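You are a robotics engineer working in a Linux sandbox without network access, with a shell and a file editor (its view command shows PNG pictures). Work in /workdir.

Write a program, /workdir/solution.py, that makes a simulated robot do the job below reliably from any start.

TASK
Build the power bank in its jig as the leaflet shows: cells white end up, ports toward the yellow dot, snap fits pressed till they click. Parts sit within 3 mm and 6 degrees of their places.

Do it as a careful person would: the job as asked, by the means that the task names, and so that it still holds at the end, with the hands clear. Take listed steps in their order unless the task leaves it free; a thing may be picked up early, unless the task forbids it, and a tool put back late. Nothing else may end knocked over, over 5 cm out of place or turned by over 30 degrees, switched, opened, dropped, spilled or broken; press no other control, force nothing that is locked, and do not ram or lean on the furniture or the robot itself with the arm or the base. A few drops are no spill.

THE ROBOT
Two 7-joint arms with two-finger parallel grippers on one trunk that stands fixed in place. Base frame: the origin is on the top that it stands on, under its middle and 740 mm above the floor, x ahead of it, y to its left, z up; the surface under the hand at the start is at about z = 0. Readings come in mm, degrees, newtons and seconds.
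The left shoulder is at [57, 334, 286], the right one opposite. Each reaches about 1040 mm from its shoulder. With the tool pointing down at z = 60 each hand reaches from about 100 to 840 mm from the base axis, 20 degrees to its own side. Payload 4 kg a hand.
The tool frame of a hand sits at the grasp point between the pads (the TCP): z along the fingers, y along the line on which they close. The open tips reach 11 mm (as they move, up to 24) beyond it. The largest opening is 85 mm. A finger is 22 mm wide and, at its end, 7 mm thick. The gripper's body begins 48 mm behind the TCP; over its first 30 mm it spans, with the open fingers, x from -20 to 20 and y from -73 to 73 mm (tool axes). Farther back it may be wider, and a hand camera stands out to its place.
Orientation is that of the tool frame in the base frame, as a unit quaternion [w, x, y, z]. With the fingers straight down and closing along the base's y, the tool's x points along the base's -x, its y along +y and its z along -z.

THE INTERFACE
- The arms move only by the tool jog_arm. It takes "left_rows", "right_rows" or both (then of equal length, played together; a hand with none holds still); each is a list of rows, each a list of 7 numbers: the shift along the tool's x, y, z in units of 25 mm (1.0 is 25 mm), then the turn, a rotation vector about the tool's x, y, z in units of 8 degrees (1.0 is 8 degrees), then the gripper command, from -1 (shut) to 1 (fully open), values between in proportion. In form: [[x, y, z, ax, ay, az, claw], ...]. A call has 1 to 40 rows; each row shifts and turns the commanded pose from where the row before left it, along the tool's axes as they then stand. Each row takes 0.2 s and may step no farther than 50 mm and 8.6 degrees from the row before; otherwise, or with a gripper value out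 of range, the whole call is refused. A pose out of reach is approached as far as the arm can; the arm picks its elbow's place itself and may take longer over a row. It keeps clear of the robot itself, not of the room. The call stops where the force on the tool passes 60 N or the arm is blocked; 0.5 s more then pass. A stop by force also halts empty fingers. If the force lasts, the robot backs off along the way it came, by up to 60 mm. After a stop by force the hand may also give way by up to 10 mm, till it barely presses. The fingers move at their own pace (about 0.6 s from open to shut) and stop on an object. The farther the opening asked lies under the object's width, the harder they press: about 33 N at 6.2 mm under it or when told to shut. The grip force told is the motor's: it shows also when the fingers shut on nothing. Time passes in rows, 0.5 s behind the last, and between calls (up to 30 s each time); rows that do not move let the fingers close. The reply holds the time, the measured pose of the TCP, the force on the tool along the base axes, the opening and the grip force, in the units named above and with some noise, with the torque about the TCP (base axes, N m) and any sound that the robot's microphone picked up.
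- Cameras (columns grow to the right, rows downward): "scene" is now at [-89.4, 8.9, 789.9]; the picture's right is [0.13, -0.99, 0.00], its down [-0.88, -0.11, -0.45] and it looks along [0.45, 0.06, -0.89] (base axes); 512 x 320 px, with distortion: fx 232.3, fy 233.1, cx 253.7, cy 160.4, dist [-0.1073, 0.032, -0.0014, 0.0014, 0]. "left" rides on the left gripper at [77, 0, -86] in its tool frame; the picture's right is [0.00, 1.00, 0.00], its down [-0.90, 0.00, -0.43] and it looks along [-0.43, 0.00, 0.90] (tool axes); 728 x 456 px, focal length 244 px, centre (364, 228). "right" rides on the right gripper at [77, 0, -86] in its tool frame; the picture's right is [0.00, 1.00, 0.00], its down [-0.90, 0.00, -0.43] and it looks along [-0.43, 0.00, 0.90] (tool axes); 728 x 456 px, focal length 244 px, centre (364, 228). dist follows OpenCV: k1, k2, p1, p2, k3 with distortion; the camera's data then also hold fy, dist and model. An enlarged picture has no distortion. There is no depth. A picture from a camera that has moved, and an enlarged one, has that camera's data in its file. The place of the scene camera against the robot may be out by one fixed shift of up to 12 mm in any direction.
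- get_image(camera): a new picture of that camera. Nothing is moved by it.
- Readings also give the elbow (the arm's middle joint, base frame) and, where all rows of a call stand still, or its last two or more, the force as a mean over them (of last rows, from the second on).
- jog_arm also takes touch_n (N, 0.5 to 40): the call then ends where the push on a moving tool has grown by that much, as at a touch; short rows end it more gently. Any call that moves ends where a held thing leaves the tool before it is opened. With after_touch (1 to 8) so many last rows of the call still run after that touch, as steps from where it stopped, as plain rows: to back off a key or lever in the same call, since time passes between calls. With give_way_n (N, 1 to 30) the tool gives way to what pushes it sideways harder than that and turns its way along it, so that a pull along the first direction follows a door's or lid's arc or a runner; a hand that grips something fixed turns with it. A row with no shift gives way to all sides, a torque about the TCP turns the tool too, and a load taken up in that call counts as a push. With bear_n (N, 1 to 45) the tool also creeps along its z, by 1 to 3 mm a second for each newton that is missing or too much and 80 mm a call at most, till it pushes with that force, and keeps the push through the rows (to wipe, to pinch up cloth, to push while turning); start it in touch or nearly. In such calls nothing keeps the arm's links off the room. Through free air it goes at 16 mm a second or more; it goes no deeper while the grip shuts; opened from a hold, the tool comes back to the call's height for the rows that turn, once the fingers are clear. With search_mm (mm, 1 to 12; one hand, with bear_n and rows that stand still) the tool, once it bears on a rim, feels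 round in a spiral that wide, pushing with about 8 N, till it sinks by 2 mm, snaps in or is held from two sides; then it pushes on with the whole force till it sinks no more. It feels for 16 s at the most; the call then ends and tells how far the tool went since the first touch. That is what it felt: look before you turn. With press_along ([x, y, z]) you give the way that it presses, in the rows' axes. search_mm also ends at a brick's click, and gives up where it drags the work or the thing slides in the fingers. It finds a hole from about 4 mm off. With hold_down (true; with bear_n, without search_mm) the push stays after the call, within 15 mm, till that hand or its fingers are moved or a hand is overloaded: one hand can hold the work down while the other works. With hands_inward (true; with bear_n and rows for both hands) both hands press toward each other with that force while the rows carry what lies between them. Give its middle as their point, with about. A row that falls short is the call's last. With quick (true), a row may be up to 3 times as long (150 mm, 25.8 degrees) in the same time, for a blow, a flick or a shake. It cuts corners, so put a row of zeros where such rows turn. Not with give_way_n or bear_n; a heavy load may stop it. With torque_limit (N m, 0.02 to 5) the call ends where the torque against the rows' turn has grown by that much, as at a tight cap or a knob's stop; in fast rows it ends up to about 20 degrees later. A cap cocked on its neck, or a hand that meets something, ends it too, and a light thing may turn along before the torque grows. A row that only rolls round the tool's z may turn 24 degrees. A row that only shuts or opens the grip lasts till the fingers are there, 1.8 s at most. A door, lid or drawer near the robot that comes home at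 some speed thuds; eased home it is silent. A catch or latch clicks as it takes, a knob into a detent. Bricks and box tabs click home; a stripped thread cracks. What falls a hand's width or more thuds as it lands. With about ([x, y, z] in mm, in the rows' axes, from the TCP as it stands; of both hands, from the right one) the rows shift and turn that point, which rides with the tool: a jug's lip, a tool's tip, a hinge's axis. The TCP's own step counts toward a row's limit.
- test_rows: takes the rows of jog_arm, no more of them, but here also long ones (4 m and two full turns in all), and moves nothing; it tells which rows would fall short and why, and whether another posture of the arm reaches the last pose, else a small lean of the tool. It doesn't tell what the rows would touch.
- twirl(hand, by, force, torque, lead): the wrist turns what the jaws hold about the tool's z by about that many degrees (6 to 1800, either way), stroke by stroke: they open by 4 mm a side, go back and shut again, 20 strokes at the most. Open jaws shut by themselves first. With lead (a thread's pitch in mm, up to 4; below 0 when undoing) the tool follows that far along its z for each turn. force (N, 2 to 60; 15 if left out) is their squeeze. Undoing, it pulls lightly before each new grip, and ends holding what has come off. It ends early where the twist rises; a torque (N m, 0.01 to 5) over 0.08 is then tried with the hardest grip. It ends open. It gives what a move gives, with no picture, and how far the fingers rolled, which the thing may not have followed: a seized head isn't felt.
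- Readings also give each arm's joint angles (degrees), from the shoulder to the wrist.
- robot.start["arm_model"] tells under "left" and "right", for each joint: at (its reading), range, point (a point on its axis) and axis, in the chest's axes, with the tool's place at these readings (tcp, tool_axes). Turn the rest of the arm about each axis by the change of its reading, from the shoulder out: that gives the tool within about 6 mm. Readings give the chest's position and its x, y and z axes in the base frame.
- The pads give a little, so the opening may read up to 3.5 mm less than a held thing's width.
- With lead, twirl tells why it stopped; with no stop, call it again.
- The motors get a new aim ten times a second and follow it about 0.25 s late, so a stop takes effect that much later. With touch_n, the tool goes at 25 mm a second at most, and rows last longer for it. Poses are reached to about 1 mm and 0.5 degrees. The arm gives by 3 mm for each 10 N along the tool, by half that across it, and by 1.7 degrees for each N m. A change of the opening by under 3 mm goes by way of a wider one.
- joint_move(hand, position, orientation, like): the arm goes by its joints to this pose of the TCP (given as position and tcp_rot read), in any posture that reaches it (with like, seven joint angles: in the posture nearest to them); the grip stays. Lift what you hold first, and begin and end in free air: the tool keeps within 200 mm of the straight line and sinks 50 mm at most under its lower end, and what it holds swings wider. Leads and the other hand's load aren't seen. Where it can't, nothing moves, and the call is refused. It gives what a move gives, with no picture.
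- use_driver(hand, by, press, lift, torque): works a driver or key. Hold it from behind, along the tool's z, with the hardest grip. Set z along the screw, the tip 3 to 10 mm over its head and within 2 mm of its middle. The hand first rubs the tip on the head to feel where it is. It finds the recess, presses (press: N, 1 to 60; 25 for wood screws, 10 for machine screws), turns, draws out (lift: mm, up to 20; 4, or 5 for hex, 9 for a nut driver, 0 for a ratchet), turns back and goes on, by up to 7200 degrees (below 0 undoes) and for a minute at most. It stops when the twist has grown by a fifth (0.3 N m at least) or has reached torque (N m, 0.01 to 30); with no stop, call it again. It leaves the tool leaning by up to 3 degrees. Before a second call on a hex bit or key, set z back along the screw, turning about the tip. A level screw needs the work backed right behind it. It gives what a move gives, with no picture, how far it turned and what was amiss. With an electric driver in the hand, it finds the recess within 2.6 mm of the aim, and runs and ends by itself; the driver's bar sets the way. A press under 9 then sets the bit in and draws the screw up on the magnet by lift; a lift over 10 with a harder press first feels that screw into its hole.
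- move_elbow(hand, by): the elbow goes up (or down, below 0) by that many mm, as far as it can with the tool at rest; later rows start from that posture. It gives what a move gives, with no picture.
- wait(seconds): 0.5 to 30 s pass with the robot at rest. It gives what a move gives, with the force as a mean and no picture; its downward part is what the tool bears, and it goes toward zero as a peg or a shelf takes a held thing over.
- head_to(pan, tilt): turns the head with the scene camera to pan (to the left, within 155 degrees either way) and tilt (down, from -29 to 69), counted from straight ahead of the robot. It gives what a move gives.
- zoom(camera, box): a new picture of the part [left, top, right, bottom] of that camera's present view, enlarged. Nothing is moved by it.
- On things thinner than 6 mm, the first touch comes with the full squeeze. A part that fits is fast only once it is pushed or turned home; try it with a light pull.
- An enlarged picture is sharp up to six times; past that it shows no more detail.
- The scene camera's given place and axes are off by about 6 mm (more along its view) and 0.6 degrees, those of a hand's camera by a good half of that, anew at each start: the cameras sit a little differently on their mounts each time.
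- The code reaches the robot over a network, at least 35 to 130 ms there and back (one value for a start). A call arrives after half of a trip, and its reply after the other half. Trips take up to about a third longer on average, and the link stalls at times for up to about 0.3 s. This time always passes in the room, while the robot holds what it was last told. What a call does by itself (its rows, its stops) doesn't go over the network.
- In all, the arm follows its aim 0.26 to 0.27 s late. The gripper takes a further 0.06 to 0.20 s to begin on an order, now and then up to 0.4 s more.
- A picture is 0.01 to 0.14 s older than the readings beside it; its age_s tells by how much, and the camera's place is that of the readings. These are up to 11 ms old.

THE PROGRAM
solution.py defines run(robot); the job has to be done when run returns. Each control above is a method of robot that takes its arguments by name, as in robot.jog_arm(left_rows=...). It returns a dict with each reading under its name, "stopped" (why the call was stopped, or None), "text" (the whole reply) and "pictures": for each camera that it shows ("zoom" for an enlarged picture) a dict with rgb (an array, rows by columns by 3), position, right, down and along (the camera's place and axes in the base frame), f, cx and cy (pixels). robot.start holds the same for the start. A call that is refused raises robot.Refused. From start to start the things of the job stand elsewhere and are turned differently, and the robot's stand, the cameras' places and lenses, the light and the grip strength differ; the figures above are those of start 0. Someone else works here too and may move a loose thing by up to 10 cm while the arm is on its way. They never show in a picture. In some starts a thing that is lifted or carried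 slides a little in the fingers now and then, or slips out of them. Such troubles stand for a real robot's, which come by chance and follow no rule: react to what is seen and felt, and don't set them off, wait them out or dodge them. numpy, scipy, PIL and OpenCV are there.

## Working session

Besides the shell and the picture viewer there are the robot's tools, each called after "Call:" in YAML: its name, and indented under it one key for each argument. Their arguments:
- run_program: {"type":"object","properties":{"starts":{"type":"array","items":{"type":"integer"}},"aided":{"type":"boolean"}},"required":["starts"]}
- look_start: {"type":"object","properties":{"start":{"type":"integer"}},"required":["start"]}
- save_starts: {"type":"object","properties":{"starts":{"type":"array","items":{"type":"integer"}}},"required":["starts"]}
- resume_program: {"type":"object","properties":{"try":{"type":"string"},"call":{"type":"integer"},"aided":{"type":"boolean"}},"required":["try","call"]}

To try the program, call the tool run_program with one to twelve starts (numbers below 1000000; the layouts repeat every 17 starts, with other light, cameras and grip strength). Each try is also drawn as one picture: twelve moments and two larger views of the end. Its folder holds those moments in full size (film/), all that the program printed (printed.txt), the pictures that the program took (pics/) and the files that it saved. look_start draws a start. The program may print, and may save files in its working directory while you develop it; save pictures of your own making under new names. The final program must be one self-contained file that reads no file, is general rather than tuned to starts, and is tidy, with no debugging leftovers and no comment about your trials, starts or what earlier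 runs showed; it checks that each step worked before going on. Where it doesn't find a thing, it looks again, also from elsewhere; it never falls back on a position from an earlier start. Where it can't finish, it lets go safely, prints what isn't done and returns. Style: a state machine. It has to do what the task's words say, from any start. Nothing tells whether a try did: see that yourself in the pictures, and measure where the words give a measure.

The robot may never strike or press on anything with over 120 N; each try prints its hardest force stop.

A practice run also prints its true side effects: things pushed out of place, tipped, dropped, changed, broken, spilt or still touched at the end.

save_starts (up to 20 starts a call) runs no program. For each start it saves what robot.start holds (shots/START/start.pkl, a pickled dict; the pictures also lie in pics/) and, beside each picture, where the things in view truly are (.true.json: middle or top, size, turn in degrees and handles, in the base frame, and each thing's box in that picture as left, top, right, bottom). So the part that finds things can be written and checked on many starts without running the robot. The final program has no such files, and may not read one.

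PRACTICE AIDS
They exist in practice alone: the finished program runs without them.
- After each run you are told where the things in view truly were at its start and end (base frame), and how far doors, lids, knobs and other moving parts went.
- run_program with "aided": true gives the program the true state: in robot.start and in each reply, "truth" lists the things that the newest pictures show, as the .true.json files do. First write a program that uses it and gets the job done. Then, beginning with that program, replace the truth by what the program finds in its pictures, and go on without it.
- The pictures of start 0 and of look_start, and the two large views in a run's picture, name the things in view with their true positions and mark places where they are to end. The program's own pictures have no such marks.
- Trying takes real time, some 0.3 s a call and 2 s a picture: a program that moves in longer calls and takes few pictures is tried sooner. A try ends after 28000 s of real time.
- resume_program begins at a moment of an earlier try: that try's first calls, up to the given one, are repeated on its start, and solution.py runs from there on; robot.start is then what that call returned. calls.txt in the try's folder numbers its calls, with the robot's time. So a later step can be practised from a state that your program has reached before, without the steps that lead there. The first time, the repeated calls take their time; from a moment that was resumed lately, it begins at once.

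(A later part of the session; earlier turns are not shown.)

View /workdir/runs/028_start104/film.png

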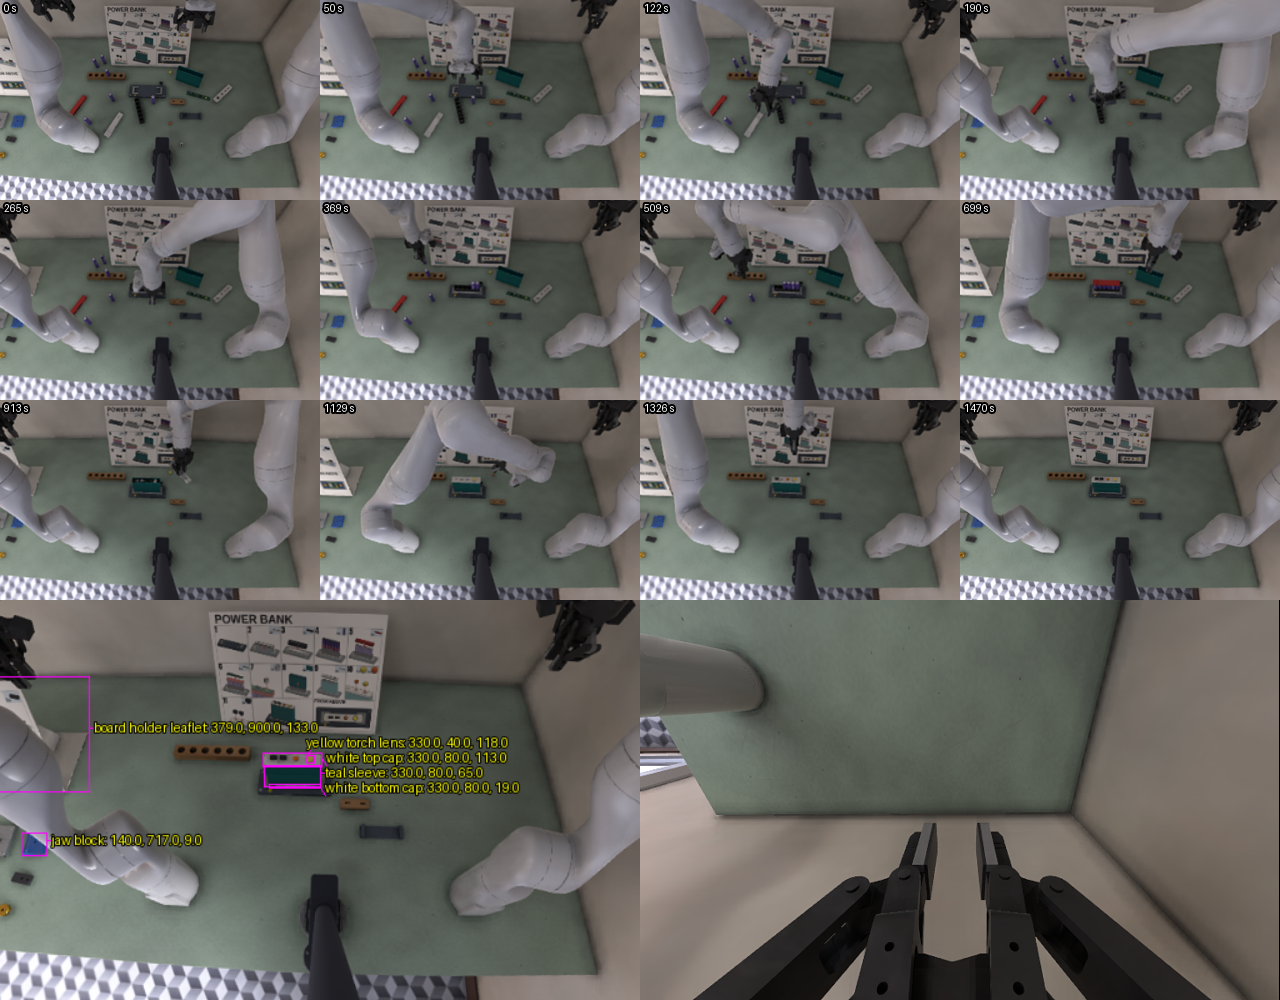

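```bash
cd /workdir; ls; wc -l src/*; cat src/i_build.py
```

```text
__pycache__
all.py
dev
pics
runs
shots
solution.py
src
start0
   102 src/a_head.py
   143 src/b_view.py
   308 src/c_models.py
   150 src/d_fit.py
   348 src/e_find.py
   213 src/f_bench.py
   289 src/g_arm.py
   304 src/h_plan.py
   508 src/i_build.py
  2365 total


# ------------------------------------------------------------------ the job

class State(Enum):
    """Each state is run by the Builder's method of that name, which returns the next state."""
    SURVEY = "survey"
    CHOOSE = "choose"
    SEARCH = "search"
    EXAMINE = "examine"
    TAKE = "take"
    CARRY = "carry"
    DETOUR = "detour"
    HAND_OVER = "hand_over"
    INSERT = "insert"
    PRESS = "press"
    INSPECT = "inspect"
    ADVANCE = "advance"
    WITHDRAW = "withdraw"
    DONE = "done"


class Builder:
    STATES_PER_STEP, JAMS_PER_STEP = 120, 12
    NUDGES = ((0, 0), (0, 0), (0.8, 0), (0, 0), (-0.8, 0), (0, 0.7), (0, 0), (0, -0.7))

    def __init__(self, robot):
        self.start, self.sounds = robot.start, []
        readings = dict(robot.start)
        self.arms = [Arm(robot, side, readings, self.sounds) for side in ("left", "right")]
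        self.steps = [kind for kind in LEAFLET_STEPS for _ in kind.places]
        self.bench = self.planner = None
        self.arm = None            # the arm that works
        self.grasp = None
        self.measured = None       # the thing that the arm has just examined
        self.held = None           # the pose in the tool's frame of what the arm holds
        self.seat = None           # the pose in its place that it is carried to
        self.lookouts = []         # the places from which a missing part is yet to be looked for
        self.visited = []          # the poses gone to in this step to examine things
        self.budget = self.STATES_PER_STEP
        self.jams = 0              # how often the step's part would not go in
        self.on_rim = False        # whether it was felt to rest on the rim of its place
        self.setbacks = 0          # how often a move has failed with what is held
        self.doubts = []

    @property
    def kind(self):
        return self.steps[0]

    def run(self):
        state = State.SURVEY
        while state is not State.DONE:
            self.budget -= 1
            if (self.budget < 0 or self.jams > self.JAMS_PER_STEP) and state is not State.ADVANCE:
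                state = State.WITHDRAW
            try:
                state = getattr(self, state.value)()
            except Trouble as trouble:
                print(f"{state.name}: {trouble}")
                state = self.recover(state)
        for doubt in self.doubts:
            print(doubt)
        left = ", ".join(kind.name for kind in self.steps)
        print(f"Not built in: {left}." if left else "The power bank is built.")

    # Getting about

    def route(self, arm, goal, then=()):
        """A way for an arm that leaves room for what it holds to slide."""
        load = None
        if arm is self.arm and self.held is not None:
            kind = self.grasp.thing.kind
            load = apply(self.held, kind.corners)
            load = np.r_[load, load + (0, 0, min(bite(kind, self.held), LONGEST_SLIDE))]
        return self.planner.route(arm, goal, load, then)

    def travel(self, arm, goal, then=()):
        way = self.route(arm, goal, then)
        if way is None:
            raise Trouble(f"the {arm.side} arm has no clear way")
        arm.go(way)

    def could_go(self, arm, goal):
        """Whether an empty hand has a way to goal once the other is at its station."""
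        return self.planner.route(arm, goal, other_at=self.planner.station(self.planner.other(arm))) is not None

    def work_with(self, arm):
        """Sends the other arm to its station, or else up."""
        for other in self.arms:
            station = self.planner.station(other)
            if other is not arm and gap(other.aim, station)[0] > 20:
                self.arm, way = other, self.route(other, station)
                if way:
                    other.go(way)
                elif other.aim[2, 3] < 230:
                    other.lift(240 - other.aim[2, 3])
        self.arm = arm

    def still_holds(self):
        return self.arm.width > max(self.grasp.width - 4.5, 2.5)

    def check_hold(self):
        if not self.still_holds():
            raise Trouble(f"the {self.grasp.thing.kind.name} left the fingers")

    def has_clicked(self):
        """Whether the step's part has been heard to snap in, and nothing to come apart."""
        return self.sounds.count("snap") > self.sounds.count("pop")

    # Finding the jig and the parts

    def survey(self):
        jig = self.locate_jig()
        x, y = jig.pose[:2, 3]
        overviews, jig_views = [], {}

        def overlook(arm, aside):
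            arm.fly(tool_down(440, y + aside * arm.sign, 364, 90 * arm.sign))
            overviews.append((arm, arm.look(box=np.add([154, 0, 574, 263], [54 * arm.sign, 0] * 2))))
            return arm.aim

        waiting = {arm: overlook(arm, 437) for arm in self.arms}
        for arm, view in overviews:
            arm.mat_hue = view.ground_hue()
        for arm in self.arms:
            overlook(arm, 137)
            jig_views[arm] = []
            for ahead, aside, height, yaw in ((30, 70, 240, 90), (0, 0, 140, 180), (0, -50, 140, 90), (0, 0, 140, 0)):
                arm.fly(tool_down(x + ahead, y + aside * arm.sign, height, yaw * arm.sign))
                jig_views[arm].append(arm.look(jig.corners, 14))
            arm.fly(waiting[arm])
        jig.pose, errors, used, residue = calibrate(jig_views, jig.pose)
        if used < 3 or residue > 0.8:
            raise Trouble("the views of the jig do not agree")
        for arm, view in overviews:
            arm.mount_error = errors[arm]
            view.remount(arm.mount_error)
        self.bench = Bench(jig, [view for _, view in overviews])
        self.planner = Planner(self.bench, self.arms)
        return State.CHOOSE

    def locate_jig(self):
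        unmoved = [arm for arm in self.arms if np.array_equal(arm.reading("position"), self.start[f"{arm.side}_position"])]
        found = [jig for arm in unmoved for jig in [find_jig(arm.view_of(self.start["pictures"][arm.side]))] if jig]
        for yaw, arm in product((90, 180, 20), self.arms):
            if not found:
                arm.fly(tool_down(420, 110 * arm.sign, 370, yaw * arm.sign))
                found = [jig for jig in [find_jig(arm.look(box=[64, 0, 664, 376]))] if jig]
                arm.fly(tool_down(440, 270 * arm.sign, 370, 90 * arm.sign))
        if not found:
            raise Trouble("the jig is not in sight")
        return max(found, key=attrgetter("score"))

    def choose(self):
        """Picks the next thing to take, and goes to look at it unless it has just been examined from there."""
        if not self.steps:
            return State.WITHDRAW
        measured, self.measured = self.measured, None
        for grasp in (grasp for things in self.next_things() for grasp in islice(self.grasps_of(things, measured), 25)):
            if grasp.thing is measured and grasp.arm is self.arm and max(gap(self.arm.aim, grasp.hover)) < 25:
                self.grasp = grasp
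                return State.TAKE
            lookout = self.planner.lookout(grasp)
            if lookout is not None and self.could_go(grasp.arm, lookout):
                self.grasp = grasp
                self.visited.append(grasp.hover)
                self.work_with(grasp.arm)
                self.arm.opening = grasp.opening
                self.travel(self.arm, lookout, (grasp.hover, grasp.tool, shift(z=90) @ grasp.tool))
                return State.EXAMINE
        return State.SEARCH

    def next_things(self):
        """Yields groups of things of which one is to be taken: first what is in the way, then the step's parts."""
        bench = self.bench
        urgent = bench.in_the_way(self.kind)
        if len(bench.built) < 2:
            urgent += self.planner.hemmed_in()
        for things in [[thing] for thing in urgent] + [bench.parts(self.kind)]:
            yield from ([other] for thing in things for other in bench.lying_on(thing))
            yield things
            yield from ([other] for thing in things for other in self.planner.crowding(thing))

    def grasps_of(self, things, measured):
        """The grasps of these things; one at hand is favoured, one that has come to nothing before is not."""
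        def favour(grasp):
            gaps = [gap(T, grasp.hover) for T in [grasp.arm.aim] + self.visited]
            at_hand, *tried = [distance < 15 and angle < 10 for distance, angle in gaps]
            return 25 * (grasp.arm is self.arm) + 110 * (at_hand and grasp.thing is measured) - 70 * sum(tried)

        own = all(thing.kind is self.kind for thing in things)
        for grasp in self.planner.grasps(things, favour):
            grasp.detours = max(grasp.detours, not own)
            yield grasp

    def search(self):
        """Looks for missing parts from one more place."""
        if not self.lookouts:
            self.bench.rejected.clear()
            self.plan_search()
        point, height, yaw = self.lookouts.pop(0)
        options = []
        for arm, turned, back in product(self.arms, range(0, 360, 30), (-70, -10, 50, 120, 200)):
            tool = tool_down(*point[:2], height, turned) @ shift(back)
            if arm.reaches(tool) and tool[0, 3] > 150:
                cost = arm.strain(tool) + 0.3 * abs(back + 70) + 0.2 * abs(wrap(turned - yaw * arm.sign))
                options.append((cost - 20 * (arm is self.arm), arm, tool))
        for _, arm, tool in sorted(options, key=itemgetter(0))[:30]:
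            if self.could_go(arm, tool):
                self.work_with(arm)
                self.travel(arm, tool)
                self.bench.update(arm.look([(*point[:2], 0)], 0.55 * height))
                break
        return State.CHOOSE

    def plan_search(self, *first):
        """Lists points to look at, each with the height and the heading to look from: these, the jig, all the bench."""
        plate = self.bench.plate
        beside_jig = [apply(plate, (0, y, 0)) for y in (45, -45)]
        all_over = [np.array([x, plate[1, 3] + y]) for y in (-130, 130, -390, 390) for x in (190, 460)]
        self.lookouts = ([(point, 200, 90) for point in (*first, *beside_jig)] + [(point, 310, 180) for point in first]
                         + [(point, 290, yaw) for yaw in (20, 180) for point in all_over])

    # Taking a part

    def examine(self):
        """Measures the chosen thing from two places."""
        arm, bench, sought = self.arm, self.bench, self.grasp.thing
        views = [arm.look(sought.corners, 55)]
        bench.update(views[0])
        faint = sought if sought.kind.glossy and (bare_share(sought, views[0]) or 0) < 0.6 else None
        thing = next((thing for thing in bench.parts(sought.kind) if thing is sought or thing.overlaps(sought)), faint)
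        if thing is not None:
            arm.settle(self.grasp.hover, 2.5)
            views.append(arm.look(thing.corners, 25))
            bench.forget(thing)
            thing = measure(thing, views, bench.others(), thing.kind in bench.fallen)
        if thing is None or thing.score < 0.45:
            print(f"The {sought.kind.name} is not where it was seen.")
            bench.reject(sought)
            arm.rise(90, 45)
            bench.update(arm.look([sought.middle], 150))
            return State.CHOOSE
        if thing.kind is self.kind and bench.is_seated(thing) and self.jams < 2 and not self.on_rim:
            return State.INSPECT
        self.take_note(thing, views)
        self.measured = thing
        return State.CHOOSE

    def take_note(self, thing, views):
        """Puts a measured thing among the loose ones, and measures its close neighbours too."""
        bench = self.bench
        thing.score = max(thing.score, 0.8)
        bench.loose = [other for other in bench.loose if other.kind is not thing.kind or not other.overlaps(thing)]
        bench.loose.append(thing)
        for other in bench.loose:
            if not other.examined and other.distance_to(thing) < 22:
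                closer = measure(other, views, bench.others(other))
                other.pose = closer.pose if closer.score > max(other.score - 0.25, 0.55) else other.pose

    def take(self):
        arm, grasp = self.arm, self.grasp
        thing = grasp.thing
        arm.opening = grasp.opening
        arm.follow([grasp.hover], 25)
        arm.settle(grasp.hover @ shift(z=33))
        if arm.feel(grasp.tool, 5, 3) and gap(arm.now, grasp.tool)[0] > 2:
            raise Trouble(f"the fingers met something at the {thing.kind.name}")
        held = grasp.held
        held[[0, 2], 3] = (inv(arm.now) @ thing.pose)[[0, 2], 3]
        arm.set_fingers(0)
        if grasp.rough:
            grasp.width = np.clip(arm.width, 7, grasp.width)
        if not self.still_holds() or arm.width > grasp.width + 2:
            arm.set_fingers(grasp.opening)
            self.bench.reject(thing)
            self.plan_search(thing.middle)
            raise Trouble(f"the fingers did not shut on the {thing.kind.name}")
        self.held, self.seat, self.lookouts, self.setbacks, self.on_rim = held, None, [], 0, False
        self.bench.loose.remove(thing)
        if not arm.lift(14):
            self.let_go()
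            self.bench.loose.append(thing)
            raise Trouble(f"the {thing.kind.name} does not come free")
        return State.CARRY

    def carry(self):
        """Takes the held part over its place, and looks how it sits in the fingers."""
        arm, grasp = self.arm, self.grasp
        kind = grasp.thing.kind
        self.check_hold()
        self.seat = None if grasp.detours else self.planner.seat_for(arm, kind, self.held, grasp.width)
        if self.seat is None:
            return State.HAND_OVER if kind.long and quarter_turns(grasp.stance) else State.DETOUR
        over = shift(z=kind.entry + np.clip(bite(kind, self.held), 12, LONGEST_SLIDE) + 3)
        if kind is CELL:
            over = shift(-42, 0, TRAVEL_HEIGHT + 14 - self.seat[2, 3])      # where the other cells do not hide it
        tool = over @ self.seat @ inv(self.held)
        way = self.route(arm, tool, (self.seat @ inv(self.held),))
        if way is None or self.setbacks > 3:
            return State.DETOUR
        arm.go(way)
        if not self.look_in_hand():
            return State.DETOUR
        fits = self.planner.seat_for(arm, kind, self.held, grasp.width) is not None
        return State.INSERT if fits else State.DETOUR

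    def look_in_hand(self):
        """Measures how the held part sits in the fingers.  Tells whether it looks as it should."""
        arm, kind = self.arm, self.grasp.thing.kind
        view = arm.look(apply(arm.aim @ self.held, kind.corners), 14)
        self.check_hold()
        guesses = [self.held, *squared(kind, self.held)] if kind.long else [self.held]
        fit = max((measure_held(kind, held, view) for held in guesses), key=attrgetter("support"))
        if fit.support > 0.6:
            self.held = fit.pose
        return fit.support > 0.6 or self.jams > 3

    def detour(self):
        """Puts the held part down on the free mat, to take it anew."""
        arm, grasp = self.arm, self.grasp
        kind, self.seat = grasp.thing.kind, None
        grasp.detours, self.jams = max(grasp.detours, 1), self.jams + (not grasp.detours)
        depth = bite(kind, self.held)
        for place in islice(self.planner.resting_places(grasp, self.held), self.setbacks, self.setbacks + 12):
            tool = place @ inv(self.held)
            way = self.route(arm, shift(z=min(depth, LONGEST_SLIDE) + 6) @ tool, (tool,))
            if way:
                break
        else:
            raise Trouble(f"there is no free spot for the {kind.name}")
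        arm.go(way)
        arm.feel(shift(z=-5) @ tool, 2, 1.5)
        self.check_hold()
        self.let_go()
        self.bench.loose.append(Thing(kind, place, 0.8, examined=True))
        arm.follow([arm.aim @ shift(z=-20 - depth)], 10)
        return State.CHOOSE

    def hand_over(self):
        """Lets the other hand take a long part that has rolled over, so that it can be put down the right way up."""
        giver, kind = self.arm, self.grasp.thing.kind
        taker = self.planner.other(giver)
        width = kind.size[1]
        taker.opening = width + 20
        self.travel(taker, self.planner.station(taker))
        for meeting, taken in self.planner.meetings(giver, taker, kind, self.held)[self.setbacks:][:20]:
            way, tool = self.route(giver, meeting @ inv(self.held)), meeting @ inv(taken)
            if way and self.planner.route(taker, tool @ shift(z=-STANDOFF), other_at=way.goal):
                break
        else:
            return State.DETOUR
        giver.go(way)
        self.look_in_hand()
        tool = giver.now @ self.held @ inv(taken)
        self.travel(taker, tool @ shift(z=-STANDOFF), (tool,))
        taker.settle(tool @ shift(z=-30))
        met = taker.feel(tool, 5)
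        taker.set_fingers(taker.opening if met else 0)
        if abs(taker.width - width) > 3.5:
            taker.set_fingers(width + 20)
            taker.follow([taker.aim @ shift(z=-STANDOFF)], 20)
            raise Trouble(f"the {taker.side} hand did not get hold of the {kind.name}")
        self.let_go()
        self.arm, self.held = taker, taken
        self.grasp = replace(self.grasp, arm=taker, width=width, stance=UPRIGHT)
        giver.follow([giver.aim @ shift(z=-STANDOFF)], 20)
        self.travel(giver, self.planner.station(giver))
        return State.CARRY

    def let_go(self):
        self.arm.set_fingers(self.grasp.width + 9)
        self.held = None

    # Building it in

    def insert(self):
        """Lowers the part into its place.  Where it catches on a rim, the hand gives way, or tries again beside it."""
        arm, kind = self.arm, self.kind
        tool = self.seat @ shift(*self.NUDGES[self.jams % len(self.NUDGES)]) @ inv(self.held)
        entry = shift(z=kind.entry + 3) @ tool
        slid = max(self.held[2, 3] - self.grasp.held[2, 3], 0)
        heard = len(self.sounds)

        def stops_short(by):
            return arm.now[2, 3] - tool[2, 3] > by and self.still_holds() and "snap" not in self.sounds[heard:]

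        arm.settle(shift(z=max(arm.aim[2, 3] - entry[2, 3], 0)) @ entry)
        if not arm.feel(entry, 4, 5):
            arm.settle(entry)
            if not arm.feel(shift(z=-4 - slid) @ tool, 3, 1.3):
                self.jams += 3
                raise Trouble(f"the {kind.name} does not meet its seat")
            if stops_short(1.6):
                arm.bear(7, 1.4 + (arm.now[2, 3] - tool[2, 3]) / 14)
        self.check_hold()
        if stops_short(12 if kind is CELL else min(kind.entry - 1.1, 2.4)):      # a cell drops in by itself
            self.jams += 1
            self.grasp.detours = int(self.jams % 3 == 0)
            raise Trouble(f"the {kind.name} stops {arm.now[2, 3] - tool[2, 3]:.1f} mm short of its seat")
        self.let_go()
        tips = apply(arm.aim, box_corners(hand_boxes(arm.opening)))[:, 2].min()
        arm.rise(self.seat[2, 3] + kind.size[2] + (7 if kind.press else 40) - tips, 20)
        return State.ADVANCE if kind.snaps and self.has_clicked() else State.PRESS if kind.press else State.INSPECT

    def press(self):
        """Feels the part's height with the finger tips and presses it home, harder and harder till it clicks."""
        arm, kind = self.arm, self.kind
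        x, height, opening, least = kind.press
        homes = [self.bench.seat(kind) @ tool_down(x, 0, height + finger_reach(opening), yaw) for yaw in (0, 180)]
        home = min(homes, key=lambda home: gap(arm.aim, home)[1])
        arm.set_fingers(opening)
        for force in (least, least + 8, least + 16):
            arm.settle(shift(z=6) @ home, 1.3)
            touched = arm.feel(shift(z=-3) @ home, 2, 0.6)
            self.on_rim = touched and arm.now[2, 3] - home[2, 3] > kind.entry - 0.8 and not self.has_clicked()
            if self.on_rim or not touched:
                arm.rise(12)
                return State.INSPECT
            proud = arm.bear(force, lift=7) - home[2, 3]
            if proud < 2.5 and (self.has_clicked() or not kind.snaps):
                return State.ADVANCE
        if self.has_clicked():
            self.doubts.append(f"The {kind.name} has clicked, but stands {proud:.1f} mm too high.")
        elif proud < 1.2 and (self.jams > 2 or kind not in self.bench.fallen):
            self.doubts.append(f"The {kind.name} sits in its place, but no click was heard.")
        else:
            return State.INSPECT
        return State.ADVANCE

    def inspect(self):
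        """Looks whether the step's part sits in its place.  If it lies otherwise, it is taken up again."""
        arm, bench, kind = self.arm, self.bench, self.kind
        seated = Thing(kind, bench.seat(kind))
        if kind is CELL and shows_seated(seated, arm.look(seated.corners, 10), bench.built):
            return State.ADVANCE
        arm.opening = kind.grip[2] + 14
        hover = min((seated.pose @ tool_down(0, 0, kind.size[2] + 70, yaw) for yaw in (0, 180)), key=arm.strain)
        views = []
        for tool in (hover @ shift(0, 45, -50), hover):
            self.travel(arm, tool)
            views.append(arm.look(seated.corners, 30))
        thing = measure(seated, views, bench.others(), kind in bench.fallen)
        self.jams += 1
        if thing.score < 0.45:
            bench.fallen.add(kind)
            self.plan_search(seated.middle)
            return State.SEARCH
        if bench.is_seated(thing) and (self.jams < 3 and not self.on_rim or self.has_clicked()):
            self.travel(arm, hover @ shift(z=35))
            return State.PRESS if kind.press else State.ADVANCE
        self.take_note(thing, views)
        return State.CHOOSE

    def advance(self):
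        self.bench.build_in(self.steps.pop(0))
        self.sounds.clear()
        self.budget, self.jams, self.lookouts, self.visited = self.STATES_PER_STEP, 0, [], []
        return State.CHOOSE

    # When things go wrong, and at the end

    def recover(self, state):
        """Backs the working arm off and tells where to take the job up again."""
        if state is State.WITHDRAW:
            self.setbacks += 1
            return State.WITHDRAW if self.setbacks < 8 else State.DONE
        if state is State.SURVEY:
            self.budget -= self.STATES_PER_STEP // 3
            return State.SURVEY
        arm, held = self.arm, self.held
        lost = held is not None and not self.still_holds()
        try:
            height = self.kind.entry + 10 if state is State.INSERT else 20
            stuck = not lost and (state is State.INSERT or arm.now[2, 3] < 200) and not arm.lift(height)
            if lost or stuck and held is not None:
                self.let_go()
                arm.rise(height + 20)
        except Trouble as trouble:
            print(trouble)
        if self.held is not None:
            self.setbacks += state is not State.INSERT
            return State.CARRY
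        if held is None:
            return State.INSPECT if state in (State.INSERT, State.PRESS, State.INSPECT) else State.CHOOSE
        self.bench.fallen.add(self.grasp.thing.kind)
        place = apply(arm.now @ held, self.grasp.thing.kind.middle)
        self.plan_search(place)
        over_seat = self.seat is not None and np.linalg.norm(place[:2] - self.seat[:2, 3]) < 12
        return State.INSPECT if over_seat else State.SEARCH

    def withdraw(self):
        """Puts down what is still held, on the free mat or else right where it is, and takes the hands clear."""
        arm = self.arm
        if self.held is not None and self.still_holds():
            if self.setbacks < 4:
                self.detour()
            else:
                arm.feel(shift(z=-apply(arm.aim @ self.held, self.grasp.thing.kind.corners)[:, 2].min()) @ arm.aim, 2)
                self.let_go()
                arm.lift(60)
        if self.bench is not None:
            self.work_with(None)
        return State.DONE


def run(robot):
    Builder(robot).run()
```

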